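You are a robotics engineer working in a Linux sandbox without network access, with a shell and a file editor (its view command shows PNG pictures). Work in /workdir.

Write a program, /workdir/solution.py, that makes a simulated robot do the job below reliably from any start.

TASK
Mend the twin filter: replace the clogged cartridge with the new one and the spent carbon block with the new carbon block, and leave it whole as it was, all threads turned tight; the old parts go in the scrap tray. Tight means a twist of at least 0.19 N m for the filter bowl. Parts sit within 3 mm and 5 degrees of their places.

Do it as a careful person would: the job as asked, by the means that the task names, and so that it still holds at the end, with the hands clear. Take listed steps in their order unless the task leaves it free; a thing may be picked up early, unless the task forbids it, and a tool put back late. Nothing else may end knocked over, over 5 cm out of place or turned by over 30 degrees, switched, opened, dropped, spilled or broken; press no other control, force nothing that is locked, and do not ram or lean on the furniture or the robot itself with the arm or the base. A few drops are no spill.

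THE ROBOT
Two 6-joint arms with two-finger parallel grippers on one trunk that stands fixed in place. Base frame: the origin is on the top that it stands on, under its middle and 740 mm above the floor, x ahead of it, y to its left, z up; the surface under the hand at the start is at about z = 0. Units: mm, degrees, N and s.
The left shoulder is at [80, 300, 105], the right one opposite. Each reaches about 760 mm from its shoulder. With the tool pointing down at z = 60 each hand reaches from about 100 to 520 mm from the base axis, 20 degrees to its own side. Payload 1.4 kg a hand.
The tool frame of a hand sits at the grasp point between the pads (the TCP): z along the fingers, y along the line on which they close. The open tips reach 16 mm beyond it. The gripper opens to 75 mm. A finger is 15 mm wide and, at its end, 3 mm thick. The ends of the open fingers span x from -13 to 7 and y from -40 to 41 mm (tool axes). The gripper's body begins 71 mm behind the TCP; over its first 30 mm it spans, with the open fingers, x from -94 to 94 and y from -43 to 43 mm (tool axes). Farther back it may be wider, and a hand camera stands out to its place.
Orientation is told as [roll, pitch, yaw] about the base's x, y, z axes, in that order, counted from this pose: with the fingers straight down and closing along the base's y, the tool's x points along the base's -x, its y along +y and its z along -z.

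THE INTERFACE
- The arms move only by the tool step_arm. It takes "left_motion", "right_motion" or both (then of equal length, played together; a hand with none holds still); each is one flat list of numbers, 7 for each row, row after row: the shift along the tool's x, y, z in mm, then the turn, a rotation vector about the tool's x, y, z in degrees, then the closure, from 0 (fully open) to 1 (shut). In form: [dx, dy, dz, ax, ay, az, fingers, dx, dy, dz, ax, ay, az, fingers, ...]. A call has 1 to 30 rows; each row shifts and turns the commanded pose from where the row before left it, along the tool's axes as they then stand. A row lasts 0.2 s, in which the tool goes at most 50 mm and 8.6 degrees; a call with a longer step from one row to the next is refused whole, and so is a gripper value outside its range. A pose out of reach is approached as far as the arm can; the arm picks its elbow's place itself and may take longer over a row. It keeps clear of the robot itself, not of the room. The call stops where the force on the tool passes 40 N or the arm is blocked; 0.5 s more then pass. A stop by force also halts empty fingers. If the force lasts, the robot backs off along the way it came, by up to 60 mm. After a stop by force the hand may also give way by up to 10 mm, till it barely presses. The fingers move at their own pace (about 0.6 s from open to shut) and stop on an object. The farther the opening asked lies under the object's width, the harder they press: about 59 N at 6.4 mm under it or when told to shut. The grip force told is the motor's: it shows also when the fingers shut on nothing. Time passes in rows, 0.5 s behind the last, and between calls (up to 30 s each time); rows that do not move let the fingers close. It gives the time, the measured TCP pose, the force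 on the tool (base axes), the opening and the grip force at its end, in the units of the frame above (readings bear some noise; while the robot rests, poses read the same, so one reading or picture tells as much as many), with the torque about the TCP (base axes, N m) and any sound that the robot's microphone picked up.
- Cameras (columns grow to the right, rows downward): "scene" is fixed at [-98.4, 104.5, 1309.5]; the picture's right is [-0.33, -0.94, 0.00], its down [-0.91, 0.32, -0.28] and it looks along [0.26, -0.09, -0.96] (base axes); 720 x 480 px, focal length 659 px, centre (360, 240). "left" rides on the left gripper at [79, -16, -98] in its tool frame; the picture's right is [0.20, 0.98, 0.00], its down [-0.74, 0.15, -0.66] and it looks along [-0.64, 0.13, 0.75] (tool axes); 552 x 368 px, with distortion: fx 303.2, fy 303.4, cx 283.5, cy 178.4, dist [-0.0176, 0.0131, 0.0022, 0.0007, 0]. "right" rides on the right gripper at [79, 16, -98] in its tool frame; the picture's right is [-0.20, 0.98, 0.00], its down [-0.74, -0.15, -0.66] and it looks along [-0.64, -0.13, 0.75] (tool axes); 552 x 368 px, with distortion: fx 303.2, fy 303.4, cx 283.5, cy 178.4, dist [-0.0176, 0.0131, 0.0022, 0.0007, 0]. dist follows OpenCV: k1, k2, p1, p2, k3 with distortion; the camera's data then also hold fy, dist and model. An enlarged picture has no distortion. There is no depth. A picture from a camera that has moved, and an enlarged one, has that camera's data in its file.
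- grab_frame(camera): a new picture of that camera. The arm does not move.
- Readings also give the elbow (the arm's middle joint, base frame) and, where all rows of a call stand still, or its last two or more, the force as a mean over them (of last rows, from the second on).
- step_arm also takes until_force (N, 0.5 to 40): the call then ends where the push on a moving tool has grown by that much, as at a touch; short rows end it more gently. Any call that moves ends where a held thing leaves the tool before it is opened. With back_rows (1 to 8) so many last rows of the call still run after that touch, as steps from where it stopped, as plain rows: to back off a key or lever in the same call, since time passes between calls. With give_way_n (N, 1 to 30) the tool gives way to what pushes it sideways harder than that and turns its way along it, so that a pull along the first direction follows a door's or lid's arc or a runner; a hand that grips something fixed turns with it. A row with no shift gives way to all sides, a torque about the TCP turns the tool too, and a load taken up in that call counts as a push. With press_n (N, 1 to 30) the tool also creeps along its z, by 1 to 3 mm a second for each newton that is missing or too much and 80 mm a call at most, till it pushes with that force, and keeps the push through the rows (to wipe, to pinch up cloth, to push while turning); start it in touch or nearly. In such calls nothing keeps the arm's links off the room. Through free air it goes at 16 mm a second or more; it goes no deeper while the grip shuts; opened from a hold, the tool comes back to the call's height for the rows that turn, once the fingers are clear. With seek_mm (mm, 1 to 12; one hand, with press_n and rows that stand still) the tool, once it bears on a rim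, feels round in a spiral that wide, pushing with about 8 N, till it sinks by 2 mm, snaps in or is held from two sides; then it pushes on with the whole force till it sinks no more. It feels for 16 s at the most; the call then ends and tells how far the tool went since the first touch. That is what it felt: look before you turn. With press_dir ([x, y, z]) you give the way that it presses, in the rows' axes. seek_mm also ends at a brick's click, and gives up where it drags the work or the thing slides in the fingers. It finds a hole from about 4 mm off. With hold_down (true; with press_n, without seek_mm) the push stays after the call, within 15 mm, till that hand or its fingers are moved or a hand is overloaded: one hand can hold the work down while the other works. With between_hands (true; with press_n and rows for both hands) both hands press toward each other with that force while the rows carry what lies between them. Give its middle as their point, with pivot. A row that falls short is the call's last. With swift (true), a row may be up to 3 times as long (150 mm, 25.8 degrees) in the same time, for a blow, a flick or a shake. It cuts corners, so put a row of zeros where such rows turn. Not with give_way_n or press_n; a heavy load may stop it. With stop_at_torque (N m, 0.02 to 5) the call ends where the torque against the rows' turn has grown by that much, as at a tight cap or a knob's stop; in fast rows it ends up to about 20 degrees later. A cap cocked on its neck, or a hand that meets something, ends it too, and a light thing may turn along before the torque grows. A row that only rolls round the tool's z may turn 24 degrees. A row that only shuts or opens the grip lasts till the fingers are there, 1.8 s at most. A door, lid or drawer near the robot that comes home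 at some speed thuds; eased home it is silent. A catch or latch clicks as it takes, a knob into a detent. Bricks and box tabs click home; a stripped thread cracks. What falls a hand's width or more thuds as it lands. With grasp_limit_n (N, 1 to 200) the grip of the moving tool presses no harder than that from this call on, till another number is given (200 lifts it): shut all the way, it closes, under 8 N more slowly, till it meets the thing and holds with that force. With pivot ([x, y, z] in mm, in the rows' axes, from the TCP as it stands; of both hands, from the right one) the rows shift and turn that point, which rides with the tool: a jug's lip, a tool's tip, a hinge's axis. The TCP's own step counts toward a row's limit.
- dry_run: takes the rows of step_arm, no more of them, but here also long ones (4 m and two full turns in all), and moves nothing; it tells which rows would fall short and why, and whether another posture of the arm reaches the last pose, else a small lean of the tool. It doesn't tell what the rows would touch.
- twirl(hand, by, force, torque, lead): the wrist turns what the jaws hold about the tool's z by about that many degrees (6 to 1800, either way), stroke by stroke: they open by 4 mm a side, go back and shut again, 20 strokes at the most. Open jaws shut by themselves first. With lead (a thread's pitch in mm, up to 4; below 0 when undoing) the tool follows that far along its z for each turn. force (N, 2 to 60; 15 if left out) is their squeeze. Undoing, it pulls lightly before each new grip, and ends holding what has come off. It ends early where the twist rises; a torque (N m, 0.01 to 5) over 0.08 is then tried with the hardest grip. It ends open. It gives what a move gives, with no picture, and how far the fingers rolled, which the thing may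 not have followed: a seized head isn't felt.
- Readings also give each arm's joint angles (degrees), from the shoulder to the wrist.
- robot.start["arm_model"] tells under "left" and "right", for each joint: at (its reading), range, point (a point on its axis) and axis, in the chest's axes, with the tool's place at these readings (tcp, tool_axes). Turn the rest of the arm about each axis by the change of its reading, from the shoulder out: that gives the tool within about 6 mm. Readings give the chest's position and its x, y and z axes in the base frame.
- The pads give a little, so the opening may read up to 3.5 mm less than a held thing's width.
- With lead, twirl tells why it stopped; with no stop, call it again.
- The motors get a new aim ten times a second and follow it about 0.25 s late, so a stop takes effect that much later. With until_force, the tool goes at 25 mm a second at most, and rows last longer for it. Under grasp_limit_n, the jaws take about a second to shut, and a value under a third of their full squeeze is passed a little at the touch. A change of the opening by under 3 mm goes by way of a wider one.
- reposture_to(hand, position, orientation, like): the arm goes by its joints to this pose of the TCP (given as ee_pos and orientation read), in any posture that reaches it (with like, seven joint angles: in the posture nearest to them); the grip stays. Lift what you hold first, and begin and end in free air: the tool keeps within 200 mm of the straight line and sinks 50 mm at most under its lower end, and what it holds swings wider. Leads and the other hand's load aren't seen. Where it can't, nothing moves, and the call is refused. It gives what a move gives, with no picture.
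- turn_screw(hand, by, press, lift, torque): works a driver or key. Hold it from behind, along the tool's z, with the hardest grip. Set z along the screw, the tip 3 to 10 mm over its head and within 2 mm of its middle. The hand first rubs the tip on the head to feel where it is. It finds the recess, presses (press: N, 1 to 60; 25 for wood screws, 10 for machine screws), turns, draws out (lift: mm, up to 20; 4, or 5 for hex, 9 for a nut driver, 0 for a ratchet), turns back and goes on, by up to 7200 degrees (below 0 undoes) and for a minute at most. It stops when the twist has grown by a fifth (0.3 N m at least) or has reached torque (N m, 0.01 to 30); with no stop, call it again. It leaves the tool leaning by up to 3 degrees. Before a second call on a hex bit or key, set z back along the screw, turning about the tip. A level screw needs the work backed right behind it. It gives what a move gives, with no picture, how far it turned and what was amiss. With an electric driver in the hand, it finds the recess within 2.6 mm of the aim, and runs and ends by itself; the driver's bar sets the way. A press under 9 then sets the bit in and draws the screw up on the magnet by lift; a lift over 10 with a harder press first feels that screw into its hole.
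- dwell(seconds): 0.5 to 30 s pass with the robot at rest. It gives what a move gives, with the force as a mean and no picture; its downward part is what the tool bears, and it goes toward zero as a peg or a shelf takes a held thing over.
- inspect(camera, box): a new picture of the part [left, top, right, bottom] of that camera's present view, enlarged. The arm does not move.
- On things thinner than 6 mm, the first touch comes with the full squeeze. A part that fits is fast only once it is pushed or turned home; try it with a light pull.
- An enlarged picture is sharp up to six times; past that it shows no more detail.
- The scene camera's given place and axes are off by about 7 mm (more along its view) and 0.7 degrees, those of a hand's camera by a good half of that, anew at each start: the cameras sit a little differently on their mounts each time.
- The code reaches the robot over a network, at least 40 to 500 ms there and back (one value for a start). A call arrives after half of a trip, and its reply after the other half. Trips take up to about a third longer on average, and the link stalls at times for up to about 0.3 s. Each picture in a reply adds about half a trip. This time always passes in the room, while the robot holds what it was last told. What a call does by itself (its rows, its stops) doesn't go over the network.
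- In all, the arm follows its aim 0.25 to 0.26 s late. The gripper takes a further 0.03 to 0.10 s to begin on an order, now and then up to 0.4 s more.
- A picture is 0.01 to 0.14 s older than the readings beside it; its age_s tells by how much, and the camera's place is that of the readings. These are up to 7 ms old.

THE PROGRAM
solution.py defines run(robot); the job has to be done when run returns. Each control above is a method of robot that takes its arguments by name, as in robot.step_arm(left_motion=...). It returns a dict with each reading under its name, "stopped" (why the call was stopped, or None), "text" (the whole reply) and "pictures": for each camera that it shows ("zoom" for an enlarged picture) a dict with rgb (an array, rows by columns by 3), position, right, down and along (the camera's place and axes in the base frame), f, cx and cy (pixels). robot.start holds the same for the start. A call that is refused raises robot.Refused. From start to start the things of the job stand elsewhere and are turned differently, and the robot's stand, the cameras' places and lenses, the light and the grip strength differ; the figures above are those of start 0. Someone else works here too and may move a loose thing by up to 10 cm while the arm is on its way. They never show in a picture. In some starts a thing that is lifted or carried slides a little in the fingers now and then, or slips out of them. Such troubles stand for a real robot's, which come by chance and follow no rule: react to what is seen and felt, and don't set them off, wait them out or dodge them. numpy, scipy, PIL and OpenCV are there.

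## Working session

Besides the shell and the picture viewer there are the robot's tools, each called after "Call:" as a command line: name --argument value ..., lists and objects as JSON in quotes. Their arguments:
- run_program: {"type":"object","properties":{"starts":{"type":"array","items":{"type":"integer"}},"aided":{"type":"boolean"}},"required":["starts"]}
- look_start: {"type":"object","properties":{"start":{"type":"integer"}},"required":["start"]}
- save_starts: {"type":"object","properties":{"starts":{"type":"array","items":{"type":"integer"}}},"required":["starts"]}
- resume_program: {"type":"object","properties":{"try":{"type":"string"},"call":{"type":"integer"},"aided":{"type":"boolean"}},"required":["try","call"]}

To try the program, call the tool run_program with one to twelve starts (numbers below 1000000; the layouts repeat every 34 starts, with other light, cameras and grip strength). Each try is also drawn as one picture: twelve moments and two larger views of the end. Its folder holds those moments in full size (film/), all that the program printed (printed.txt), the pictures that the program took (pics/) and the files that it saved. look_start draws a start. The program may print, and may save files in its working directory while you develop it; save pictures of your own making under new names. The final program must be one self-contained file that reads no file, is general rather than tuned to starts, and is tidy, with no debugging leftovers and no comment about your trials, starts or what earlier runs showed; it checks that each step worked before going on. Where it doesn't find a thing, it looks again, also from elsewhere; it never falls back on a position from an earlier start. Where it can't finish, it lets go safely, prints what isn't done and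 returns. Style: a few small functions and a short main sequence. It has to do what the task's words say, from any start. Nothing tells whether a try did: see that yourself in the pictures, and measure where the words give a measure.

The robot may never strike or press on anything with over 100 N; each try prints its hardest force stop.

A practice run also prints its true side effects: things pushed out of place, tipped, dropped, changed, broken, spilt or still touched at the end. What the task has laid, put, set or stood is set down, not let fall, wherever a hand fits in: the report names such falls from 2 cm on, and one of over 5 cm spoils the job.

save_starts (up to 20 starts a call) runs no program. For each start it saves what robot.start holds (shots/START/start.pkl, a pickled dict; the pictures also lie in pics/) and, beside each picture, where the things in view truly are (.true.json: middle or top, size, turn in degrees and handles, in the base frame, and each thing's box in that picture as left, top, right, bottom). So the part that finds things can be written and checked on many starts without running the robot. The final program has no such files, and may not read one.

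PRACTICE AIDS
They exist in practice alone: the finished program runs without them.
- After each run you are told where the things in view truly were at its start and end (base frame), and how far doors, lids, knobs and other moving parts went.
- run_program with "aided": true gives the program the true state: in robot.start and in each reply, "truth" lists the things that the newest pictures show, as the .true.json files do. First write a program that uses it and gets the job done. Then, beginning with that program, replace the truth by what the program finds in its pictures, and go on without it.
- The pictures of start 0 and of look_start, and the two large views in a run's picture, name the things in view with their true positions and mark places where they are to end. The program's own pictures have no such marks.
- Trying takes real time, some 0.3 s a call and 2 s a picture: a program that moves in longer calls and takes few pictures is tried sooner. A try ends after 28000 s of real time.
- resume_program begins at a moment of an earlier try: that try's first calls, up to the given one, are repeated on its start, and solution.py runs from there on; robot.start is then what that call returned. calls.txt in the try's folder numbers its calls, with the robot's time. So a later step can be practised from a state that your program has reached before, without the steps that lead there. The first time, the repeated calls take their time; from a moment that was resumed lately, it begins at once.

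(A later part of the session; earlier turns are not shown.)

```bash
cd /workdir; cat src/c_vision.py
```

```text
# ---------------------------------------------------------------- pictures

# A fitted pose. For a pose that lies a step away the misfit is root @ step - rest.
# Of the outline's points that can be seen, count lie on an edge.
Fit = namedtuple("Fit", "pose root rest count seen")


def sample(image, uv):
    flat = uv.astype(np.float32).reshape(len(uv), -1, 2)
    values = cv2.remap(image, flat[..., 0], flat[..., 1], cv2.INTER_LINEAR, borderMode=cv2.BORDER_CONSTANT)
    return values.reshape(uv.shape[:-1] + image.shape[2:])


def grown(mask, pixels):
    return cv2.dilate(mask, np.ones((2 * pixels + 1,) * 2))


def tint_maps(colour, grey_mask, free):
    """How much each pixel has each tint; the colour cast is taken from what is known to be grey."""
    log = np.log(colour)
    r, g, b = (log - np.median((log - log[..., 1:2])[grey_mask], axis=0)).transpose(2, 0, 1)
    green = ramp(g - np.maximum(r, b), 0.05, 0.14)
    blue = ramp(b - r, 0.12, 0.40) * (1 - green)
    wood = ramp(r - b, 0.12, 0.36) * (1 - green)
    table = wood * free > 0.5
    neutral = 1 - green - blue - wood
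    white = neutral * ramp(b - np.percentile(b[table] if table.any() else b, 35), 0.4, 0.9)
    dark = neutral - 0.7 * white
    return np.stack([1 - wood, white, dark, blue, green, np.clip(3 * (b - r), -3, 1), 0.6 * dark - r]).astype(np.float32)


class View:
    """A picture of a hand camera. The poses that its methods take are in the camera's frame."""

    def __init__(self, picture, tool, gap, margin):
        self.focal = np.array([picture["f"], picture.get("fy", picture["f"])])
        self.centre = np.array([picture["cx"], picture["cy"]]) - 0.5
        self.dist = picture.get("dist", np.zeros(5))
        self.colour = cv2.GaussianBlur(picture["rgb"].astype(np.float32), (0, 0), 0.8) + 5
        hand = self.cover(fingers(gap), tool)
        self.inside = np.zeros_like(hand)
        self.inside[3:-75, 3:-3] = 1
        self.free = self.inside * (1 - grown(hand, margin))
        self.tints = tint_maps(self.colour, grown(1 - hand, 12) == 0, self.free)

    def project(self, points, pose):
        q = points @ pose.R.T + pose.p
        x, y = np.moveaxis(q[..., :2] / np.maximum(q[..., 2:], 5), -1, 0)
        k1, k2, p1, p2, k3 = self.dist
        r = np.minimum(x * x + y * y, 2)
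        gain = 1 + r * (k1 + r * (k2 + r * k3))
        bent = [x * gain + 2 * p1 * x * y + p2 * (r + 2 * x * x), y * gain + p1 * (r + 2 * y * y) + 2 * p2 * x * y]
        return np.clip(np.stack(bent, -1) * self.focal + self.centre, -9000, 9000)

    def cover(self, shape, pose):
        """Mask of the pixels that a shape takes up."""
        mask = np.zeros(self.colour.shape[:2], np.float32)
        for piece in shape:
            cv2.fillConvexPoly(mask, cv2.convexHull(self.project(piece.cloud, pose).round().astype(np.int32)), 1)
        return mask

    def outline(self, shape, pose):
        """Points on the unhidden outlines of a shape, their outward normals in the picture and their tints."""
        hidden, found = np.zeros_like(self.free), []
        for piece in reversed(shape):
            if piece.tint is not None:
                uv = self.project(piece.cloud, pose)
                hull = cv2.convexHull(uv.astype(np.float32), returnPoints=False).ravel()
                hull = np.append(hull, hull[0])
                run = np.append(0, np.cumsum(np.linalg.norm(np.diff(uv[hull], axis=0), axis=1) + 1e-6))
                marks = np.linspace(0, run[-1], int(np.clip(run[-1] / 4, 8, 300)), endpoint=False)
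                ahead, points, behind = (np.stack([np.interp((marks + d) % run[-1], run, c) for c in piece.cloud[hull].T], -1)
                                         for d in (1, 0, -1))
                along = unit(self.project(ahead, pose) - self.project(behind, pose))
                keep = sample(hidden, self.project(points, pose)) == 0
                found.append((points[keep], along[keep, ::-1] * [1, -1], np.full(keep.sum(), piece.tint)))
            hidden = np.maximum(hidden, grown(self.cover([piece], pose), 1))
        return [np.concatenate(column) for column in zip(*found)]

    def contrast(self, uv, normals, tints, width, free):
        """How much more the inside of an edge has its tint than the outside; zero where it can't be seen."""
        result = np.zeros(uv.shape[:-1], np.float32)
        for tint in np.unique(tints):
            rows = tints == tint
            step = width * normals[rows, None]
            result[rows] = sample(self.tints[tint], uv[rows] - step) - sample(self.tints[tint], uv[rows] + step)
        return np.clip(result, -1, 1) * sample(free, uv)

    def slopes(self, points, pose):
        """The points' places in the picture, and their rates for a step of the shape."""
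        return jacobian(lambda step: self.project(points, moved(pose, step)), np.zeros(6))

    def search(self, shape, pose, spread, free):
        """Coarse fit: sample ever closer round the poses whose outline best parts the colours."""
        points, normals, tints = self.outline(shape, pose)
        few = slice(None, None, len(points) // 120 + 1)
        uv, slopes = self.slopes(points[few], pose)
        mean, scatter, random = np.zeros(6), np.eye(6) * 1.5, np.random.default_rng(0)
        for width in (7, 5, 3.5, 2.5):
            trials = mean + random.standard_normal((1500, 6)) @ scatter.T
            places = uv[:, None] + (slopes @ spread @ trials.T).transpose(0, 2, 1)
            score = self.contrast(places, normals[few], tints[few], width, free).sum(0) - 0.3 * (trials ** 2).sum(1)
            best = trials[np.argsort(score)[-30:]]
            mean, scatter = best[-5:].mean(0), np.linalg.cholesky(1.5 * np.cov(best.T) + 1e-6 * np.eye(6))
        return mean

    def edge_shifts(self, uv, normals, tints, reach, free):
        """Distance from each outline point to the nearest edge of its tint, and how clear that edge is."""
        steps = np.arange(-reach, reach + 0.1, 0.25)
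        lines, across = uv[:, None] + steps[:, None] * normals[:, None], normals[:, None]
        sharp = np.linalg.norm(sample(self.colour, lines - across) - sample(self.colour, lines + across), axis=2)
        peak = np.zeros(sharp.shape, bool)
        peak[:, 1:-1] = (sharp[:, 1:-1] >= sharp[:, :-2]) & (sharp[:, 1:-1] > sharp[:, 2:])
        merit = peak * ramp(self.contrast(lines, normals, tints, 2, free), 0.1, 0.5) * ramp(sharp, 4, 16)
        best = (merit * np.sqrt(sharp) * (1 - 0.5 * (steps / reach) ** 2)).argmax(1)
        return steps[best], merit[np.arange(len(uv)), best]

    def align(self, shape, guess, spread, free):
        """Fit a shape's pose to the picture. The guess is off by a step of spread @ (unit normal noise)."""
        state = self.search(shape, guess, spread, free)
        for reach in (6, 4, 3, 3):
            pose = moved(guess, spread @ state)
            points, normals, tints = self.outline(shape, pose)
            uv, slopes = self.slopes(points, pose)
            shifts, merit = self.edge_shifts(uv, normals, tints, reach, free)
            rates = np.einsum("ni,nij->nj", normals, slopes)
            rows, change = rates @ spread, np.zeros(6)
            for scale in (reach / 2, reach / 4, reach / 6, reach / 6):
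                weight = merit / (1 + ((shifts - rows @ change) / scale) ** 2)
                change = np.linalg.solve((rows.T * weight) @ rows + np.eye(6), (rows.T * weight) @ shifts - state)
            state = state + change
        misses = shifts - rows @ change
        count = (merit * (np.abs(misses) < 1.2)).sum()
        basis, root = np.linalg.qr(np.vstack([rates * np.sqrt(weight)[:, None], 1e-6 * np.eye(6)]))
        self.debug = (uv, normals, shifts, merit, misses, points, tints)  # DEV
        rest = basis[:-6].T @ (misses * np.sqrt(weight))
        return Fit(moved(guess, spread @ state), root, rest, count, sample(free, uv).sum())

    def fit(self, kind, sight, free):
        """Fit a thing whose pose is sight(unit normal noise); the end cap nearer to the camera hides the rest."""
        guess, spread = linearised(sight, np.zeros(6))
        from_below = kind is not BOWL and relative(guess, ORIGIN).p[2] < 0
        return self.align(kind.shape[::-1] if from_below else kind.shape, guess, spread, free)


class TableMap:
    """What several views show on level planes over the table, on a grid in the robot's frame."""

    CELL = 4
    GRID = np.mgrid[-20:640:CELL, -540:540:CELL, :1][..., 0].transpose(1, 2, 0)
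    OFFSETS = np.mgrid[-140:141:CELL, -140:141:CELL, :1][..., 0].transpose(1, 2, 0)

    def __init__(self, views, stand):
        self.views, self.stand, self.layers = views, stand, {}
        self.points = (self.GRID @ stand.R.T + stand.p) * [1, 1, 0]
        bare = np.max([cv2.blur(seen * (1 - value), (3, 3)) for seen, value in self.readings(0, NOT_WOOD)], axis=0)
        bare = np.pad(bare > 0.5, 1).astype(np.uint8)
        self.bare_room = self.CELL * cv2.distanceTransform(bare, cv2.DIST_L2, 5)[1:-1, 1:-1]

    def readings(self, z, tint):
        """For each view: where the plane is in sight, and its tint there."""
        for view in self.views:
            uv = view.project(self.points + z * Z, relative(view.camera(), ORIGIN))
            yield sample(view.free, uv), sample(view.tints[tint], uv)

    def layer(self, z, tint):
        if (z, tint) not in self.layers:
            seen, value = np.array(list(self.readings(z, tint))).transpose(1, 0, 2, 3)
            self.layers[z, tint] = (seen * (2 * value - 1)).sum(0) / (seen.sum(0) + 0.2)
        return self.layers[z, tint]

    def matches(self, pattern, yaws, allowed=True, count=3):
        """The best places for a pattern, as (score up to 1, point, yaw)."""
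        scores = np.zeros((len(yaws),) + self.GRID.shape[:2], np.float32)
        for (score, yaw), patch in product(zip(scores, yaws), pattern):
            kernel = patch.region(self.OFFSETS @ rot(yaw * Z)).astype(np.float32)
            layer = self.layer(patch.z, patch.tint)
            score += patch.weight * cv2.filter2D(layer, -1, kernel / kernel.sum(), borderType=cv2.BORDER_CONSTANT)
        scores = scores * allowed / sum(abs(patch.weight) for patch in pattern)
        for _ in range(count):
            k, i, j = np.unravel_index(scores.argmax(), scores.shape)
            yield scores[k, i, j], self.points[i, j], yaws[k] + yaw_of(self.stand)
            scores[:, apart(self.points, self.points[i, j]) < 30] = -1
```

```bash
cd /workdir; cat src/d_arm.py
```

```text
# ---------------------------------------------------------------- one arm

OPEN = 75.0
CRUISE, OVERHEAD = 238.0, 160.0
PARKED = np.array([-7, -8, 85, 72, 90, 0.0])


def rows_needed(a, b, speed, turn):
    step = step_between(a, b)
    return max(np.linalg.norm(step[:3]) / speed, np.linalg.norm(step[3:]) / turn)


def stand_off(tool):
    """Where the hand looks from, before it closes in on a thing and after it has left it."""
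    return shifted(tool, 55 * Z - 25 * ramp(tool.p[2], 40, 55) * unit(tool.R[:, 2] * [1, 1, 0]))


class Arm:
    """Moves one arm by true poses in the filter's frame, and learns from pictures how its readings err."""

    # Errors of the joint zeros (6), the shoulder's sag (1), the arm's stand (6) and the camera's mount (6).
    USUAL = np.concatenate([np.zeros(6), [0.008], np.zeros(12)])
    SIGMA = np.array([1, 1, 1, 2.5, 2.5, 2.5, 0.005, 25, 25, 7, 0.7, 0.7, 4, 2.5, 2.5, 5, 0.3, 0.3, 0.4])
    LOOSENESS = np.diag([0.5, 0.5, 0.5, 0.15, 0.15, 0.15]) ** 2

    def __init__(self, robot, name):
        self.robot, self.name, self.reply = robot, name, robot.start
        self.chain = Chain(robot.start["arm_model"][name], np.array(robot.start["chest position"]))
        picture = robot.start["pictures"][name]
        axes = rot(rotvec(np.array([picture["right"], picture["down"], picture["along"]]).T))
        self.given_mount = relative(self.read_pose(), Pose(np.array(picture["position"]), axes))
        self.forget()
        self.command, self.free_moves = self.read_pose(), 0
        self.opening, self.load, self.grip = OPEN, None, None

    # -- readings and the model of their errors

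    def forget(self):
        self.given_stand, self.sightings = ORIGIN, []
        self.state, self.doubt = np.zeros(len(self.SIGMA)), np.eye(len(self.SIGMA))

    def read(self, key):
        return self.reply[f"{self.name}_{key}"]

    def read_pose(self):
        return Pose(np.array(self.read("ee_pos")), tool_axes(*self.read("orientation")))

    def joints(self):
        return np.array(self.read("joint angles"))[Chain.JOINTS]

    def errors(self, state):
        return self.USUAL + self.SIGMA * (self.state if state is None else state)

    def stand(self, state=None):
        return moved(self.given_stand, self.errors(state)[7:13])

    def mount(self, state=None):
        return moved(self.given_mount, self.errors(state)[13:])

    def bend(self, q, state=None):
        errors = self.errors(state)
        return errors[:6] + errors[6] * q * [0, 1, 0, 0, 0, 0]

    def tool(self, q=None, state=None):
        q = self.joints() if q is None else q
        return compose(self.stand(state), self.chain.forward(q + self.bend(q, state)))

    def camera(self, q, state=None):
        return compose(self.tool(q, state), self.mount(state))

    def load_pose(self, tool=None):
        return compose(tool or self.tool(), relative(self.grip, ORIGIN))

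    def note_grip(self, pose):
        """Note how the tool holds a load that has this pose; parts are round, so their own turn is left out."""
        grip = relative(pose, self.tool())
        self.grip = compose(upright(ORIGIN.p, -yaw_of(grip)), grip)

    def foot(self):
        return compose(self.stand(), upright(self.chain.points[0])).p

    def feet(self):
        return [(*compose(self.stand(), upright([x, y, 0])).p[:2], radius, top) for x, y, radius, top in ROBOT_FEET]

    def bulk(self, tools, opening):
        """Balls (x, y, z, radius) that cover the open hand and the wrist at some poses of the tool."""
        balls = np.vstack([finger_skin(opening), WRIST, [*(self.given_mount.p + [6, 0, -7]), 20]])
        return np.vstack([np.column_stack([balls[:, :3] @ tool.R.T + tool.p, balls[:, 3]]) for tool in tools])

    def heading(self, point):
        x, y, _ = point - self.foot()
        return np.degrees(np.arctan2(y, x))

    def solve(self, pose, margin=3):
        """Joint readings that bring the tool to a true pose, or None."""
        heading, sense = self.heading(pose.p), np.sign(self.chain.axes[[0, 5], 2])
        roll = yaw_of(pose, heading) - heading
        seed = np.array([sense[0] * (heading - yaw_of(self.stand())), 15, 90, 65, 90, sense[1] * roll])
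        q = self.chain.inverse(relative(self.stand(), pose), seed)
        if q is None:
            return None
        elbow = compose(self.stand(), upright(self.chain.links(q)[1][2])).p
        q = q - self.bend(q - self.bend(q))
        return q if min(*(q - self.chain.low), *(self.chain.high - q), elbow[1] - WALL_Y - 72) > margin else None

    def reaches(self, tools, margin):
        return all(self.solve(tool, margin) is not None for tool in tools)

    # -- looking

    def look(self):
        self.send([np.zeros(6)])
        picture = self.robot.grab_frame(camera=self.name)["pictures"][self.name]
        view = View(picture, relative(self.mount(), ORIGIN), self.read("finger_gap"), 4 if self.sightings else 12)
        view.camera = partial(self.camera, self.joints())
        view.rgb = picture["rgb"]  # DEV
        if self.load:
            self.measure_grip(view)
            view.free *= 1 - grown(view.cover(self.load.kind.shape, relative(view.camera(), self.load_pose())), 8)
        return view

    def measure_grip(self, view):
        """See how the load sits in the fingers; it may have slid down or swung."""
        def fit(slack, slide=0, swing=0):
            held = shifted(relative(self.grip, ORIGIN), -slide * self.tool().R[2])

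            def sight(x):
                return relative(self.mount(), compose(moved(tipped(ORIGIN.p, swing), x * slack), held))
            fit = view.fit(self.load.kind, sight, view.inside)
            if slack[0] == 1: note("held", self.load.name, fit.count, fit.seen, step_between(sight(np.zeros(6)), fit.pose), view=view)  # DEV
            return fit

        near = fit([1, 0.5, 1, 0.5, 0.5, 0.01])
        far = max((fit([3, 0.5, 5, 0.5, 5, 0.01], *start) for start in product((0, 15, 30), (-14, 0, 14))),
                  key=lambda fit: fit.count)
        best = far if far.count > 1.2 * near.count + 5 else near
        if best is far: note("SLID", far.count, far.seen, step_between(near.pose, far.pose), arm=self)  # DEV
        if best.count > 35:
            self.note_grip(compose(view.camera(), best.pose))

    def learn(self, view, shape, sight, free, share):
        """Fit a shape whose place in the camera's frame is sight(state), and refine the calibration by it."""
        guess, rates = linearised(sight, self.state)
        fit = view.align(shape, guess, np.linalg.cholesky(rates @ self.doubt @ rates.T + 4 * self.LOOSENESS), free)
        note(self.name, "learn", len(shape), fit.count, fit.seen, step_between(guess, fit.pose), view=view)  # DEV
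        if fit.count < max(50, share * fit.seen):
            return False
        trust = np.linalg.inv(np.linalg.cholesky(np.eye(6) + fit.root @ self.LOOSENESS @ fit.root.T))
        self.sightings.append(lambda state: trust @ (fit.root @ step_between(fit.pose, sight(state)) - fit.rest))
        for spare in (30, 6):
            misfit, rates = jacobian(lambda state: np.concatenate([s(state) for s in self.sightings]), self.state)
            weight = np.repeat(1 / (1 + (misfit.reshape(-1, 6) ** 2).sum(1) / spare ** 2), 6)
            weighted = rates.T * (weight if len(self.sightings) > 4 else 1)
            self.doubt = np.linalg.inv(weighted @ rates + np.eye(len(self.state)))
            self.state = self.state - self.doubt @ (weighted @ misfit + self.state)
        return True

    def learn_mount(self, view):
        shape = fingers(self.read("finger_gap"), 3)
        return self.learn(view, shape, lambda state: relative(self.mount(state), ORIGIN), view.inside, 0.2)

    def learn_filter(self, view):
        return self.learn(view, FILTER_SHAPE, lambda state: relative(view.camera(state), ORIGIN), view.free, 0.4)

    def aim(self, target, height, wrist):
        """Joint angles with the given wrist at which the target shows just above the finger tips."""
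        def miss(q):
            tool = self.tool(np.append(q, wrist))
            seen = relative(compose(tool, self.mount()), upright(target)).p
            return [(tool.p[2] - height) / 10, seen[0] / seen[2], seen[1] / seen[2] + 0.25]
        guess = [np.sign(self.chain.axes[0, 2]) * (self.heading(target) - yaw_of(self.stand())), 0, 90]
        return np.append(least_squares(miss, guess, bounds=([-180, -28, 40], [180, 70, 145])).x, wrist)

    # -- moving

    def send(self, rows, **options):
        """Play rows, keeping track of the commanded pose and of the load; returns why they were stopped, or None."""
        for batch in (rows[k:k + 30] for k in range(0, len(rows), 30)):
            motion = [float(x) for row in batch for x in (*row, 1 - self.opening / OPEN)]
            self.reply = self.robot.step_arm(**{self.name + "_motion": motion}, **options)
            stop = self.reply["stopped"]
            self.command = reduce(moved, batch, self.command)
            if stop or "press_n" in options or "out of reach" in self.reply["text"]:
                self.command, self.free_moves = self.read_pose(), 0
            if self.load and (self.read("finger_gap") < 2 * self.load.kind.radius - 12 or "left the tool" in str(stop)):
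                thing, self.load = self.load, None
                thing.pose = thing.home
                raise thing.missed(f"the {thing.name} slipped out of the fingers")
            if stop:
                note(self.name, "stopped", stop.split(";")[0].split(":")[-1][:60], self.read("force"), self.read("ft_torque"))  # DEV
                return stop
        return None

    def set_fingers(self, opening, force=200):
        self.opening = opening
        self.send([np.zeros(6)], grasp_limit_n=force)

    def trace(self, joints_at, speed=40, turn=8, lead=False, **options):
        """Go along joints_at(0..1) at so many mm and degrees a row; with lead, the command keeps its lead."""
        count, excess = 1, np.inf
        while excess > 1 and count < 90:
            path = [joints_at(t) for t in np.linspace(0, 1, count + 1)]
            if any(q is None for q in path):
                raise Setback(f"the {self.name} arm can't reach")
            path = [self.chain.forward(q) for q in path]
            excess = max(rows_needed(a, b, speed, turn) for a, b in zip(path, path[1:]))
            count = max(count + 1, int(count * excess))
        poses = [self.read_pose() if lead else self.command]
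        for pose in path[1:]:
            start, parts = poses[-1], int(rows_needed(poses[-1], pose, 49, 8.5)) + 1
            poses += [moved(start, step_between(start, pose) * (k + 1) / parts) for k in range(parts)]
        return self.send([step_between(a, b) for a, b in zip(poses, poses[1:])], **options)

    def arrived(self, stop):
        """End a move through free air, after which the reading tells about where the command lies."""
        if stop:
            raise Setback(f"the {self.name} arm was {stop}")
        self.free_moves += 1
        self.command = moved(self.command, max(1 / self.free_moves, 0.2) * step_between(self.command, self.read_pose()))

    def swing(self, goal, speed=40):
        """A move in joint space; the elbow keeps the tool from dipping under both ends."""
        if goal is None:
            raise Setback(f"the {self.name} arm can't reach")
        start = self.joints()
        floor = min(self.tool(q).p[2] for q in (start, goal))

        def joints_at(t):
            q = start + t * (goal - start)
            return q - np.eye(6)[2] * max(floor - self.tool(q).p[2], 0) / 5
        self.arrived(self.trace(joints_at, speed))

    def slide(self, pose, speed=15, **options):
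        """A straight move of the tool; returns why it was stopped, or None."""
        start = self.tool()
        step = step_between(start, pose)
        return self.trace(lambda t: self.solve(moved(start, t * step), margin=-5), speed, **options)

    def settle(self, pose):
        """Push the command on until the soft joints have really got to a nearby pose."""
        for _ in range(3):
            miss = step_between(self.tool(), pose)
            if np.linalg.norm(miss[:3]) < 1 and np.linalg.norm(miss[3:]) < 0.6:
                break
            self.slide(pose, lead=True)

    def back_off(self):
        self.arrived(self.slide(stand_off(self.tool())))

    def come_clear(self):
        """Draw the hand back from whatever it is among, as far as it will go."""
        if self.tool().p[2] < OVERHEAD:
            with suppress(Setback):
                self.back_off()

    def cruising_height(self, pose):
        """The height at which the tool, turned as in this pose, and its load pass over everything."""
        pieces = placed(self.load.kind.shape, self.load_pose(pose)) if self.load else []
        return max([CRUISE] + [OVERHEAD + pose.p[2] - piece.cloud[:, 2].min() for piece in pieces])

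    def above(self, pose):
        """Joint angles at cruising height over a pose, leaning and shifted outward as far as the arm needs."""
        point = np.append(pose.p[:2], max(pose.p[2], self.cruising_height(pose)))
        outward = rot(self.heading(point) * Z) @ X
        solutions = (self.solve(Pose(point + shift * outward, rot(lean * np.cross(outward, Z)) @ pose.R), margin=5)
                     for lean, shift in sorted(product(range(0, 60, 3), range(0, 100, 20)), key=sum))
        facing = np.sign(self.chain.axes[0, 2]) * (self.heading(point) - yaw_of(self.stand()))
        return next((q for q in solutions if q is not None), np.append(facing, PARKED[1:]))

    def rise(self):
        if self.tool().p[2] < self.cruising_height(self.tool()) - 15:
            self.swing(self.above(self.tool()), 30)

    def travel(self, tool):
        """Up, across and down to the pose tool(); on the way, see whether the load has shifted."""
        for goal in (self.above, partial(self.solve, margin=0)):
            self.rise()
            if self.load:
                self.look()
                self.rise()
            self.swing(goal(tool()), 35)

    def retire(self):
        if np.abs(self.joints() - PARKED).max() > 8:
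            self.rise()
            self.swing(PARKED)
```

```bash
cd /workdir; cat src/e_bench.py
```

```text
# ---------------------------------------------------------------- the bench and what is on it

# Heading and wrist angle for pictures of the table; height and wrist angles for close pictures of the filter.
SWEEPS = {"left": [(-12, 59), (12, 59), (35, 59)], "right": [(5, 90), (-5, 59), (20, 59), (44, 59)]}
CLOSE_LOOKS = [(235, (82, 72, 70)), (205, (82, 90, 45)), (195, (70, 90, 0)), (205, (82, 90, -50)),
               (230, (82, 108, -70))]


class Thing:
    """A thing on the bench. Its home is where it sits on the filter; its pose is None while it is carried."""

    def __init__(self, name, kind, home=None, pose=None):
        self.name, self.kind, self.home, self.pose = name, kind, home, pose
        self.lost, self.fallen, self.hemmed_in, self.tried = pose is None, False, False, []

    def missed(self, why):
        """A setback after which the thing has to be searched for."""
        self.lost = True
        return Setback(why)

    def along(self, share, pose=None):
        """A point of its axis, from the foot (0) to the top (1)."""
        return compose(pose or self.pose, upright(share * self.kind.height * Z)).p

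    def is_home(self, pose):
        return bool(self.home and pose and pose.R[2, 2] > 0.9 and apart(pose.p, self.home.p) < 15)

    def at_home(self):
        return self.is_home(self.pose)

    def posts(self):
        top = max(piece.cloud[:, 2].max() for piece in placed(self.kind.shape, self.pose))
        return [(*self.along(share)[:2], self.kind.radius, top) for share in (0.15, 0.5, 0.85)]

    def opening(self):
        return OPEN if self.kind is BOWL else 60

    def lift(self, pose):
        """How far it goes straight up from a pose to come clear."""
        return 104 if self.kind is BOWL and self.is_home(pose) else 37


class Bench:
    """The two arms and what they know of the things on the table."""

    def __init__(self, robot):
        self.left, self.right = self.arms = Arm(robot, "left"), Arm(robot, "right")
        sediment, carbon = upright(SEDIMENT), upright(CARBON)
        self.bowls = [Thing("sediment bowl", BOWL, shifted(sediment, THREAD_DEPTH * Z), sediment),
                      Thing("carbon bowl", BOWL, shifted(carbon, THREAD_DEPTH * Z), carbon)]
        self.old = [Thing("clogged cartridge", CLOGGED_CARTRIDGE, sediment, sediment),
                    Thing("spent carbon block", SPENT_BLOCK, carbon, carbon)]
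        self.new = [Thing("new cartridge", CARTRIDGE, sediment), Thing("new carbon block", BLOCK, carbon)]
        self.tray = Thing("scrap tray", TRAY)
        self.parts = self.bowls + self.old + self.new
        self.table = None

    def others(self, thing=None):
        return [part for part in self.parts if part.pose and part is not thing]

    def beyond_tray(self, points):
        return beyond((points - self.tray.pose.p) @ self.tray.pose.R, *TRAY_SIZE)

    def in_tray(self, thing):
        return bool(thing.pose and self.tray.pose) and self.beyond_tray(thing.along(0.5)) < 0

    def put(self, thing, pose):
        """Note the pose in which a thing rests; what is in the tray moves with it."""
        if thing is self.tray:
            was, contents = thing.pose or pose, list(filter(self.in_tray, self.parts))
            thing.pose = upright(pose.p, yaw_of(pose) + 180 * round((yaw_of(was) - yaw_of(pose)) / 180))
            for part in contents:
                self.put(part, compose(thing.pose, relative(was, part.pose)))
        elif thing.is_home(pose):
            thing.pose = upright([*thing.home.p[:2], pose.p[2]])
        else:
            x, y, z = pose.R[:, 2]
            angle = np.degrees(np.arccos(z if leans(pose) else round(z)))
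            thing.pose = tipped(pose.p, angle, np.degrees(np.arctan2(y, x)) * (abs(z) < 0.9))

    # -- finding things

    def sweep(self, arm, turn):
        """Pictures straight down from a row of places."""
        arm.rise()
        views = []
        for heading, wrist in SWEEPS[arm.name]:
            arm.swing(np.array([heading + turn, abs(turn) - 23, 99 - abs(turn), 82, wrist, 105.0]), 48)
            views.append(arm.look())
        return views

    def calibrate(self, arm, stand):
        """Find the filter, unless the robot's stand is known, and look at it from several sides; returns the views."""
        for turn in (0, 12, -12):
            arm.forget()
            far, close, good = self.sweep(arm, turn), [], 0
            for view in far:
                arm.learn_mount(view)
            if stand is None:
                score, point, yaw = next(TableMap(far, ORIGIN).matches(FILTER_PATTERN, range(0, 360, 4)))
                note("filter", score, point, yaw)  # DEV
            arm.given_stand = stand or relative(upright(point, yaw), ORIGIN)
            for height, wrist in CLOSE_LOOKS:
                arm.swing(arm.aim(40 * Z, height, wrist), 48)
                close.append(arm.look())
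                good += arm.learn_filter(close[-1])
                arm.learn_mount(close[-1])
            arm.retire()
            if good + sum(arm.learn_filter(view) for view in far) > 3:
                note(arm.name, "errors", arm.errors(None))  # DEV
                return far + close
        raise Trouble(f"the {arm.name} camera did not make out the filter")

    def fit(self, view, thing, pose, slack):
        """Fit a thing that rests within about slack mm and degrees of a pose, where no nearer part hides it."""
        eye, middle, free = view.camera(), upright(thing.along(0.5, pose)), view.free
        for other in self.others(thing):
            if thing is self.tray or apart(other.along(0.5), eye.p) < apart(middle.p, eye.p):
                free = free * (1 - grown(view.cover(other.kind.shape, relative(eye, other.pose)), 3))

        def sight(x):
            shift = moved(middle, x * [slack, slack, *((4, 4, 4) if leans(pose) else (1.5, 0.3, 0.3)), min(slack, 6)])
            return relative(eye, compose(shift, relative(middle, pose)))
        fit = view.fit(thing.kind, sight, free)
        note("fit", thing.name, slack, fit.count, fit.seen, compose(eye, fit.pose).p - pose.p, view=view)  # DEV
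        return fit._replace(pose=compose(eye, fit.pose))

    def confirm(self, view, thing):
        """Check in a close view that a thing is where it should be, and note its exact place."""
        near, far = (self.fit(view, thing, thing.pose, slack) for slack in (4, 14))
        fit = far if far.count > 1.2 * near.count + 5 else near
        if near.seen < 25:
            return
        if fit.count < 0.3 * near.seen:
            raise thing.missed(f"the {thing.name} is not in its place")
        shift = apart(thing.along(0.5), thing.along(0.5, fit.pose))
        self.put(thing, fit.pose)
        if thing.fallen and self.swap_ends(view, thing) or shift > 7:
            raise Setback(f"the {thing.name} is not as it seemed")

    def swap_ends(self, view, thing):
        """Tell the ends of a fallen part apart by the bore in its foot; True if they had been mixed up."""
        eye = relative(thing.pose, view.camera())
        top = eye.p[2] > 0
        height = top * thing.kind.height
        bore, face = (view.project(np.vstack([drum(radius, height, height) for radius in radii]), relative(eye, ORIGIN))
                      for radii in ((2, 3.5, 4.5), (13,)))
        if abs(unit(eye.p - height * Z)[2]) < 0.45 or sample(view.free, bore).min() < 1:
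            return False
        unlike = np.abs(np.log(sample(view.colour, bore) / np.median(sample(view.colour, face), axis=0))).mean()
        mixed_up = unlike > 0.4 if top else unlike < 0.25
        note("END", thing.name, top, unlike, mixed_up)  # DEV
        if mixed_up:
            self.put(thing, compose(thing.pose, tipped(thing.kind.height * Z, 180)))
        return mixed_up

    def guesses(self, thing):
        """Poses at which the table map shows something like the thing."""
        points = self.table.points
        allowed = beyond(points, *BASE_SIZE) > 10
        for x, y, radius, _ in [post for other in self.others(thing) if thing is not self.tray for post in other.posts()]:
            allowed &= apart(points, np.array([x, y])) > radius + 8
        for x, y, radius, _ in self.right.feet():
            allowed &= apart(points, np.array([x, y])) > radius
        for rest in thing.kind.rests:
            for score, point, yaw in self.table.matches(rest.pattern, rest.yaws, allowed):
                note("guess", thing.name, rest.angles, score, point, yaw)  # DEV
                if score > 0.22:
                    yield from (resting(thing.kind, point, angle, yaw) for angle in rest.angles)

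    def verify(self, thing, pose):
        """How well the best views of the table bear out a guessed pose, and the pose as fitted."""
        def shown(view):
            return (view.free * view.cover(thing.kind.shape, relative(view.camera(), pose))).sum()
        fits = [self.fit(view, thing, pose, 5) for view in sorted(self.table.views, key=shown)[-3:] if shown(view) > 400]
        quality = sum(fit.count for fit in fits) / (sum(fit.seen for fit in fits) + 20)
        note("verify", thing.name, quality, pose.p, pose.R[:, 2])  # DEV
        return quality - 0.06 * leans(pose), max(fits, key=lambda fit: fit.count).pose if fits else pose

    def spot(self, thing):
        """Look for a thing in the table map: where it was, or else where it may have got to."""
        quality, pose = self.verify(thing, thing.pose) if thing.pose else (0, None)
        if not thing.lost and quality > 0.3 and apart(pose.p, thing.pose.p) < 12:
            return True
        if quality < 0.6:
            guesses = (guess for guess in self.guesses(thing) if thing.lost or apart(guess.p, thing.pose.p) < 140)
            quality, pose = max([(quality + 0.05, pose)] + [self.verify(thing, guess) for guess in guesses], key=first)
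        if quality > 0.4:
            thing.fallen |= thing in self.new and (thing.at_home() or pose.R[2, 2] < 0.5)
            thing.lost = False
            self.put(thing, pose)
            note("SPOT", thing.name, quality, thing.along(0.5), thing.pose.R[:, 2])  # DEV
        return quality > 0.4

    def find_lost(self, views=()):
        """Take stock of the loose things, looking again and from elsewhere as long as one is lost."""
        things = [thing for thing in [self.tray] + self.parts if thing.lost or thing.pose and not thing.at_home()]
        things, views = sorted(things, key=lambda thing: thing.lost), list(views)
        for turn in (0, 14, -14):
            if any(thing.lost for thing in things):
                for arm in self.arms if turn or not views else ():
                    views += self.sweep(self.only(arm), turn)
                self.table = TableMap(views, self.right.stand())
                things = [thing for thing in things if not self.spot(thing)]
        if things and things[-1].lost:
            raise Trouble(f"the {things[-1].name} is not to be found")

    # -- room for the hands

    def only(self, arm):
        """Clear the way for one arm."""
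        for other in self.arms:
            if other is not arm:
                other.retire()
        return arm

    def obstacles(self, arm, thing, pose):
        """Posts for all that stands about while a thing is handled at a pose."""
        parts = [part for part in self.others(thing) if apart(part.pose.p, pose.p) > 15]
        return np.array([post for part in parts for post in part.posts()] + FITTINGS + arm.feet())

    def clearance(self, balls, posts):
        """How near some balls (x, y, z, radius) come to the posts or the wall, and to the base's or the tray's edge."""
        points, radii, z = balls[:, :3], balls[:, 3], balls[:, 2]
        to_posts = np.maximum(apart(points[:, None], posts) - posts[:, 2], z[:, None] - posts[:, 3]).min(1)
        to_tall = np.minimum(to_posts, points[:, 1] - WALL_Y - 8) - radii
        to_edges = np.minimum(np.maximum(beyond(points, *BASE_SIZE) - 2, z - SEDIMENT[2]),
                              np.maximum(abs(self.beyond_tray(points) + 2) - 6, z - TRAY.height)) - radii
        return min(to_tall.min(), to_edges.min()) if to_edges.min() > 0.5 and (z - 1.4 * radii).min() > 2 else -np.inf

    def free_places(self, arm, thing, near):
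        """Points of bare table for a thing, in easy reach and well clear of the other things, the best first."""
        points = self.table.points
        room = np.minimum(self.table.bare_room, np.minimum(self.beyond_tray(points), 75))
        for part in self.others(thing):
            room = np.minimum(room, apart(points, part.along(0.5)) - 45)
        merit = room - 0.05 * apart(points, near) - 0.5 * np.maximum(abs(apart(points, arm.foot()) - 300) - 70, 0)
        merit[room < 40] = -np.inf
        for _ in range(3):
            if merit.max() > -np.inf:
                point = points.reshape(-1, 3)[merit.argmax()]
                merit[apart(points, point) < 70] = -np.inf
                yield point
```

```bash
cd /workdir; cat src/f_task.py
```

```text
# ---------------------------------------------------------------- choosing how to hold

# Lean of the tool from a part's axis, how far under the part's top the pads lie, and how far short of the axis.
# The steep ones are for a part that has fallen over; below zero, the camera is toward the part's top.
GRIPS = list(product((8, 14, 18, 22, 26, 30, 35), (31, 20), [4]))
STEEP = [(52, 28, 4), (62, 28, 4), (62, 46, 4), *product((76, 90, 104), (18, 46, 74), [4]), (122, 66, 4),
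         (62, 28, 18), *product((76, 100), (25, 46, 67), [18]), (76, 46, 26), (100, 46, 26)]
GRIPS += [(side * lean, depth, short) for side in (1, -1) for lean, depth, short in STEEP]
SPINS = np.arange(-180, 180, 10)
SPIN_AXES = np.array([rot(spin * Z) for spin in SPINS])

# Room round the hand: more than ROOMY is of no use, less than CRAMPED won't do.
ROOMY, AMPLE, CRAMPED = 18, 5, -6


def grip_on(thing, lean, depth=31, short=4):
    """The tool's pose in the frame of a thing that lies between the pads."""
    axes = tool_axes(0, -lean, 0)
    return Pose((thing.kind.height - depth) * Z + axes @ [5, 0, -short], axes)


def hold(pose, spin, grip):
    """The tool's pose when it holds a thing that has a pose, from a side given by the spin about the thing's axis."""
    return compose(compose(pose, upright(ORIGIN.p, spin)), grip)


def stretch(arm, pose):
    """A cost for working far from an arm's foot, or very near it."""
    distance = apart(pose.p, arm.foot())
    return max(distance - 250, 0) / 40 + max(210 - distance, 0) / 10


def best_spin(bench, arm, thing, pose, grip, margin):
    """The merit and the spin of the best way to hold a thing at a pose; the merit is -inf where there is none."""
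    heading = arm.heading(pose.p)
    middle = heading * round(pose.R[2, 2])
    axes = pose.R @ rot(middle * Z) @ SPIN_AXES @ grip.R
    strains = turn_between(axes, tool_axes(0, -14, heading)) / 15
    usable = (strains < 9) & (axes[:, 2, 2] < (-0.7 if thing.is_home(pose) else -0.4))
    strains += sum(8 * (turn_between(axes, tool.R) < 20) for tool in thing.tried if apart(tool.p, pose.p) < 100)
    best, posts = (-np.inf, 0), usable.any() and bench.obstacles(arm, thing, pose)
    for strain, spin in sorted(zip(strains[usable], middle + SPINS[usable])):
        if ROOMY - strain > best[0]:
            tool = hold(pose, spin, grip)
            tools = [tool, stand_off(tool), shifted(tool, thing.lift(pose) * Z)]
            room = min(ROOMY, bench.clearance(arm.bulk(tools, thing.opening()), posts))
            if room > max(best[0] + strain, CRAMPED) and arm.reaches(tools, margin):
                best = (room - strain, spin)
    return best


def best_stop(bench, arm, thing, stops, grip, margin):
    """The merit, pose and spin of the first good stop for a grip, or else of the best."""
    best = (-np.inf, None, 0)
    for stop in stops:
        if best[0] < 2 * AMPLE:
            merit, spin = best_spin(bench, arm, thing, stop, grip, margin)
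            best = max(best, (merit, stop, spin), key=first)
    return best


def carriers(bench, thing, stops):
    """The arms and grips that can leave a thing at one of the stops, with their merits."""
    found = []
    for arm, (lean, depth, short) in product(bench.arms, GRIPS):
        grip = grip_on(thing, lean, depth, short)
        merit, stop, _ = best_stop(bench, arm, thing, stops, grip, 5)
        if stop:
            effort = min(abs(lean - 14) / 4, 6) + 6 * (depth < 25) + (short - 4) ** 2 / 20 + stretch(arm, stop)
            found.append((merit - effort, arm, grip))
    return found


def stages(bench, thing, goal):
    """Stops and their carriers, each lot one grip farther from the goal: the goal, stood aside, laid aside."""
    hands = carriers(bench, thing, [goal])
    yield [goal], hands
    places = [point for arm in bench.arms for point in bench.free_places(arm, thing, goal.p)]
    for angle, yaws in ((0, [0]), (90, range(0, 360, 60))):
        poses = [resting(thing.kind, point, angle, yaw) for point in places for yaw in yaws]
        stops = [pose for pose in poses
                 if any(best_spin(bench, arm, thing, pose, grip, 8)[0] > AMPLE for _, arm, grip in hands)]
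        hands = carriers(bench, thing, stops)
        yield stops, hands


def plan_grip(bench, thing, goal):
    """The arm, grip and spin that bring a thing farthest on its way to the goal, or None."""
    plans = []
    for regrips, (_, hands) in enumerate(stages(bench, thing, goal)):
        for there, arm, grip in hands:
            here, spin = best_spin(bench, arm, thing, thing.pose, grip, 5)
            if here > -np.inf:
                plans.append((here + there - stretch(arm, thing.pose) - 15 * regrips, here, arm, grip, spin))
        if any(here > AMPLE for _, here, *_ in plans) or plans and max(plans, key=first)[1] > 0:
            break
    if plans: m, here, arm, grip, spin = max(plans, key=first); note("PLAN", thing.name, arm.name, round(-rotvec(grip.R @ tool_axes(0, 0, 0).T)[1]), (round(thing.kind.height - grip.p[2]), round(abs(grip.p[0]))), here, m, regrips)  # DEV
    return max(plans, key=first)[2:] if plans else None


def plan_stop(bench, arm, goal):
    """The pose nearest to the goal, and the spin, at which the load can be left as it is held."""
    for stops, _ in stages(bench, arm.load, goal):
        _, stop, spin = best_stop(bench, arm, arm.load, stops, arm.grip, 0)
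        if stop:
            note("stop", arm.load.name, _, stop.p, stop.R[:, 2], spin)  # DEV
            return stop, spin
    raise Trouble(f"there is no place for the {arm.load.name}")


# ---------------------------------------------------------------- picking and placing

def close_in(bench, arm, thing, grip, spin):
    """Bring the open fingers round a thing; a loose one is looked at before and after."""
    bench.only(arm).rise()
    arm.opening = thing.opening()
    arm.travel(lambda: stand_off(hold(thing.pose, spin, grip)))
    if not thing.at_home():
        bench.confirm(arm.look(), thing)
    if arm.slide(hold(thing.pose, spin, grip), until_force=12):
        raise thing.missed(f"the fingers met something on their way to the {thing.name}")
    if not thing.at_home():
        bench.confirm(arm.look(), thing)
    arm.settle(hold(thing.pose, spin, grip))


def squeeze(arm, thing, force=200):
    arm.set_fingers(0, force)
    note("squeeze", arm.read("finger_gap"), arm.read("grasp_force"), arm.read("force"))  # DEV
    if not -10 < arm.read("finger_gap") - 2 * thing.kind.radius < 1:
        arm.set_fingers(thing.opening())
        raise thing.missed(f"the fingers missed the {thing.name}")


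def make_room(bench, thing):
    """Take away the nearest neighbour of a thing that no hand can get at."""
    loose = [other for other in bench.others(thing) if not other.at_home()]
    distance, nearest = min([(apart(other.along(0.5), thing.along(0.5)), other) for other in loose], key=first)
    if distance > 100 or nearest.hemmed_in:
        raise Trouble(f"no hand can take hold of the {thing.name}")
    put_aside(bench, nearest)


def fetch(bench, thing, goal):
    """Take a thing up; returns the arm that holds it."""
    if thing.kind is BOWL and thing.at_home():
        return unscrew(bench, thing)
    plan = plan_grip(bench, thing, goal)
    thing.hemmed_in = not plan
    if thing.hemmed_in:
        make_room(bench, thing)
        raise Setback(f"the {thing.name} is hemmed in")
    arm, grip, spin = plan
    thing.tried.append(hold(thing.pose, spin, grip))
    close_in(bench, arm, thing, grip, spin)
    squeeze(arm, thing)
    thing.tried.clear()
    arm.note_grip(thing.pose)
    lift, arm.grip = thing.lift(thing.pose), shifted(arm.grip, -arm.grip.p[1] * Y)
    arm.load, thing.pose = thing, None
    if arm.slide(shifted(arm.tool(), lift * Z), lead=True):
        raise Trouble(f"the {thing.name} does not come up")
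    return arm


def hover(bench, arm, stop, spin):
    """Bring the load just over a stop; returns a view from there."""
    def tool():
        return hold(shifted(stop, arm.load.lift(stop) * Z), spin, arm.grip)
    if apart(arm.load_pose().p, stop.p) < 15 and arm.load_pose().R[:, 2] @ stop.R[:, 2] > 0.9:
        arm.arrived(arm.slide(tool()))
    else:
        bench.only(arm).travel(tool)
    return arm.look()


def lower(arm, stop, spin, stages):
    """Let the load down until it bears, setting it right at some heights; returns how far over the stop it rests."""
    def tool(height):
        return hold(shifted(stop, height * Z), spin, arm.grip)
    for height in stages:
        if arm.slide(tool(height), lead=True, until_force=10):
            break
        arm.settle(tool(height))
        note("stage", height, arm.load_pose().p - stop.p, arm=arm)  # DEV
    for force in (7, 12):
        arm.slide(tool(-4), 5, lead=True, until_force=force)
        note("lowered", arm.load_pose().p - stop.p, arm.read("force"), arm=arm)  # DEV
        if arm.load_pose().p[2] < stop.p[2] + 3.5:
            break
    return arm.load_pose().p[2] - stop.p[2]


def let_go(bench, arm):
    """Leave the load where it rests, and check that it stays there."""
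    thing, arm.load = arm.load, None
    bench.put(thing, arm.load_pose())
    arm.set_fingers(thing.opening())
    arm.back_off()
    bench.confirm(arm.look(), thing)


def set_down(bench, arm, stop, spin):
    """Set the load on the table or into the tray."""
    view = hover(bench, arm, stop, spin)
    if bench.beyond_tray(stop.p) < 0:
        bench.confirm(view, bench.tray)
    if lower(arm, stop, spin, [20]) > 8:
        raise bench.tray.missed(f"something is under the {arm.load.name}")
    let_go(bench, arm)


def leave_aside(bench, arm):
    set_down(bench, arm, *plan_stop(bench, arm, parking_place(bench, arm.load)))


def seat(bench, arm, stop, spin):
    """Put the load onto its socket; where it bears on a rim, feel for the way in."""
    hover(bench, arm, stop, spin)
    if lower(arm, stop, spin, [92, 72] if arm.load.kind is BOWL else [26]) > 5:
        arm.send([np.zeros(6)] * 2, press_n=10, seek_mm=6, press_dir=list(-arm.tool().R[2]))
        note("SOUGHT", arm.load_pose().p - stop.p, arm.reply["text"][-300:], arm=arm)  # DEV
    if arm.load_pose().p[2] > stop.p[2] + 5:
        hover(bench, arm, stop, spin)
        leave_aside(bench, arm)
        raise Setback("the part does not go onto its socket")
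    let_go(bench, arm)


def carry(bench, thing, goal, deliver):
    """Bring a thing to the pose goal() and deliver it there; after a setback, take stock and begin again."""
    why = "it takes too many new grips"
    for _ in range(12):
        try:
            bench.find_lost()
            arm = next((arm for arm in bench.arms if arm.load), None) or fetch(bench, thing, goal())
            target = goal()
            stop, spin = plan_stop(bench, arm, target)
            if stop is target:
                return deliver(bench, arm, stop, spin)
            set_down(bench, arm, stop, spin)
        except Setback as setback:
            note("SETBACK", setback)  # DEV
            why = setback
            for arm in bench.arms:
                arm.come_clear()
    raise Trouble(why)


# ---------------------------------------------------------------- the threads

# A hand turns a bowl between the spins low and high; it comes and goes at a spin between them.
Turning = namedtuple("Turning", "arm grip low spin high")


def stroke_range(bench, arm, bowl, grip):
    """The spins between which the hand can turn round a bowl."""
    posts, middle = bench.obstacles(arm, bowl, bowl.pose), arm.heading(bowl.pose.p)

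    def clear(spin):
        tools = [hold(shifted(bowl.pose, lift * Z), spin, grip) for lift in (0, 20)]
        return bench.clearance(arm.bulk(tools, OPEN), posts) > 2 and all(arm.solve(tool) is not None for tool in tools)
    return [([middle] + list(takewhile(clear, middle + sense * np.arange(0, 101, 5))))[-1] for sense in (-1, 1)]


def begin_turning(bench, bowl):
    """Bring the hand that has the longest stroke round a bowl."""
    plans = []
    for arm, lean in product(bench.arms, (14, 22, 30)):
        grip = grip_on(bowl, lean)
        low, high = stroke_range(bench, arm, bowl, grip)
        merit, spin = best_spin(bench, arm, bowl, bowl.pose, grip, 3)
        if merit > -np.inf and low < spin < high:
            plans.append((high - low - 3 * lean - apart(bowl.pose.p, arm.foot()) / 2, Turning(arm, grip, low, spin, high)))
    if not plans:
        raise Trouble(f"no hand can turn the {bowl.name}")
    turning = max(plans, key=first)[1]
    note("strokes", turning.arm.name, np.degrees(np.arccos(-turning.grip.R[2, 2])), np.array(turning[2:]) - turning.arm.heading(bowl.pose.p))  # DEV
    close_in(bench, turning.arm, bowl, turning.grip, turning.spin)
    return turning


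def revolve(arm, pose, grip, spin, pitch=0.0, **options):
    """Turn the hand to a spin, on a screw line round a pose; returns why it was stopped, or None."""
    start = yaw_of(arm.tool(), arm.heading(pose.p))

    def joints_at(t):
        turn = t * (spin - start)
        return arm.solve(hold(shifted(pose, turn / 360 * pitch * Z), start + turn, grip), margin=-5)
    return arm.trace(joints_at, **options)


def stroke(arm, bowl, grip, start, end, force, **options):
    """Grip a bowl at one spin and turn it toward another; returns why that was stopped, or None."""
    arm.set_fingers(OPEN)
    arm.arrived(revolve(arm, bowl.pose, grip, start))
    squeeze(arm, bowl, force)
    stop = revolve(arm, shifted(bowl.pose, (1.5 if end > start else -1) * Z), grip, end, THREAD_PITCH, **options)
    turned = yaw_of(arm.tool(), arm.heading(bowl.pose.p)) - start
    height = np.clip(bowl.pose.p[2] + turned / 360 * THREAD_PITCH - bowl.home.p[2], -THREAD_DEPTH, 0)
    bowl.pose = shifted(bowl.home, height * Z)
    note("stroke", turned, height, arm.read("force"), arm.read("ft_torque"), arm=arm)  # DEV
    return stop


def comes_up(arm):
    """Try a light pull."""
    before = arm.tool()
    stop = arm.slide(shifted(before, 16 * Z), 4, lead=True, until_force=10)
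    note("pull", arm.tool().p[2] - before.p[2], arm.read("force"), arm=arm)  # DEV
    return not stop and arm.tool().p[2] > before.p[2] + 5


def unscrew(bench, bowl):
    """Undo a bowl stroke by stroke until it comes up; returns the arm that holds it."""
    arm, grip, low, spin, high = begin_turning(bench, bowl)
    for _ in range(30):
        stop = stroke(arm, bowl, grip, low, high, 200, stop_at_torque=1.0)
        if stop:
            stroke(arm, bowl, grip, high, max(high - 80, low), 35, turn=4, stop_at_torque=0.25)
        elif bowl.pose.p[2] > bowl.home.p[2] - 1 and comes_up(arm):
            arm.load, arm.grip, bowl.pose = bowl, grip, None
            revolve(arm, shifted(bowl.home, 16 * Z), grip, spin)
            if not arm.slide(hold(shifted(bowl.home, bowl.lift(bowl.home) * Z), spin, grip), until_force=25):
                return arm
            arm.load, bowl.pose = None, bowl.home
    raise Trouble(f"the {bowl.name} does not come off")


def bears_twist(arm):
    """Lean on the thread little by little; does it take well over the twist that counts as tight?"""
    for _ in range(6):
        arm.send([np.append(np.zeros(3), -1.5 * arm.tool().R[2])])
        note("twist", arm.read("ft_torque"), yaw_of(arm.tool()), arm=arm)  # DEV
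        if arm.read("ft_torque")[2] > 2.5 * TIGHT:
            return True
    return False


def screw_on(bench, arm, stop, spin):
    """Put the held bowl over its cartridge and turn it until it is down and tight."""
    bowl = arm.load
    seat(bench, arm, stop, spin)
    bowl.pose = bowl.home
    arm, grip, low, spin, high = begin_turning(bench, bowl)
    for _ in range(30):
        speed = 8 if bowl.pose.p[2] > SEDIMENT[2] + 2 else 4
        if stroke(arm, bowl, grip, high, low, 35, turn=speed, stop_at_torque=0.25) and bears_twist(arm):
            break
    else:
        raise Setback(f"the {bowl.name} does not get tight")
    arm.set_fingers(OPEN)
    arm.arrived(revolve(arm, bowl.pose, grip, spin))
    arm.back_off()
    seen = bench.fit(arm.look(), bowl, bowl.pose, 1)
    if max(bowl.pose.p[2], seen.pose.p[2] - 2) > SEDIMENT[2] + 1.5:
        raise Setback(f"the {bowl.name} binds before it is down")


# ---------------------------------------------------------------- the job

def survey(bench):
    """Calibrate both arms on the filter, and find the tray and the new parts."""
    for arm in bench.arms:
        arm.arrived(arm.slide(Pose(arm.tool().p + [-70, 0, 90], tool_axes(0, -22, 0)), 40))
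    views = bench.calibrate(bench.left, None)
    views += bench.calibrate(bench.right, bench.left.stand())
    bench.find_lost(views)


def parking_place(bench, part):
    arm = min(bench.arms, key=lambda arm: apart(part.home.p, arm.foot()))
    for point in bench.free_places(arm, part, part.home.p):
        return upright(point)
    raise Trouble(f"there is no room for the {part.name}")


def tray_place(bench, part):
    """The end of the tray that is free, the far one first."""
    def merit(pose):
        room = [apart(pose.p, np.array(post)) for other in bench.others(part) for post in other.posts()]
        return min(80, *room) + apart(pose.p, bench.right.foot()) / 100
    ends = (compose(bench.tray.pose, upright(side * 40 * X)).p for side in (-1, 1))
    return max((upright([x, y, TRAY_FLOOR]) for x, y, _ in ends), key=merit)


def put_aside(bench, part):
    carry(bench, part, partial(parking_place, bench, part), set_down)


def scrap(bench, part):
    try:
        if not bench.in_tray(part):
            carry(bench, part, partial(tray_place, bench, part), set_down)
    except Trouble:
        if not bench.in_tray(part):
            raise


def put_in(bench, part):
    carry(bench, part, lambda: part.home, seat)


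def put_on(bench, bowl):
    carry(bench, bowl, lambda: bowl.home, screw_on)


def stand_down(bench, arm):
    """Leave any load on the table, or on what is under it, and take the hand away."""
    with suppress(Trouble, arm.robot.Refused):
        if arm.load:
            leave_aside(bench, arm)
    with suppress(Trouble, arm.robot.Refused):
        if arm.load:
            arm.slide(shifted(arm.tool(), (15 - arm.tool().p[2]) * Z), until_force=10)
    with suppress(Trouble, arm.robot.Refused):
        arm.load = None
        arm.set_fingers(OPEN)
        arm.come_clear()
        arm.retire()


def run(robot):
    bench = Bench(robot)
    to_do = [step for bowl, old, new in zip(bench.bowls, bench.old, bench.new)
             for step in ((put_aside, bowl), (scrap, old), (put_in, new), (put_on, bowl))]
    to_do += [(scrap, old) for old in bench.old]
    try:
        survey(bench)
        while to_do:
            action, thing = to_do[0]
            action(bench, thing)
            to_do.pop(0)
    except (Trouble, robot.Refused) as trouble:
        left = (f"{action.__name__.replace('_', ' ')} the {thing.name}" for action, thing in dict.fromkeys(to_do))
        print(f"Stopped: {trouble}. Not done: {', '.join(left)}.")
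    for arm in bench.arms:
        stand_down(bench, arm)
```

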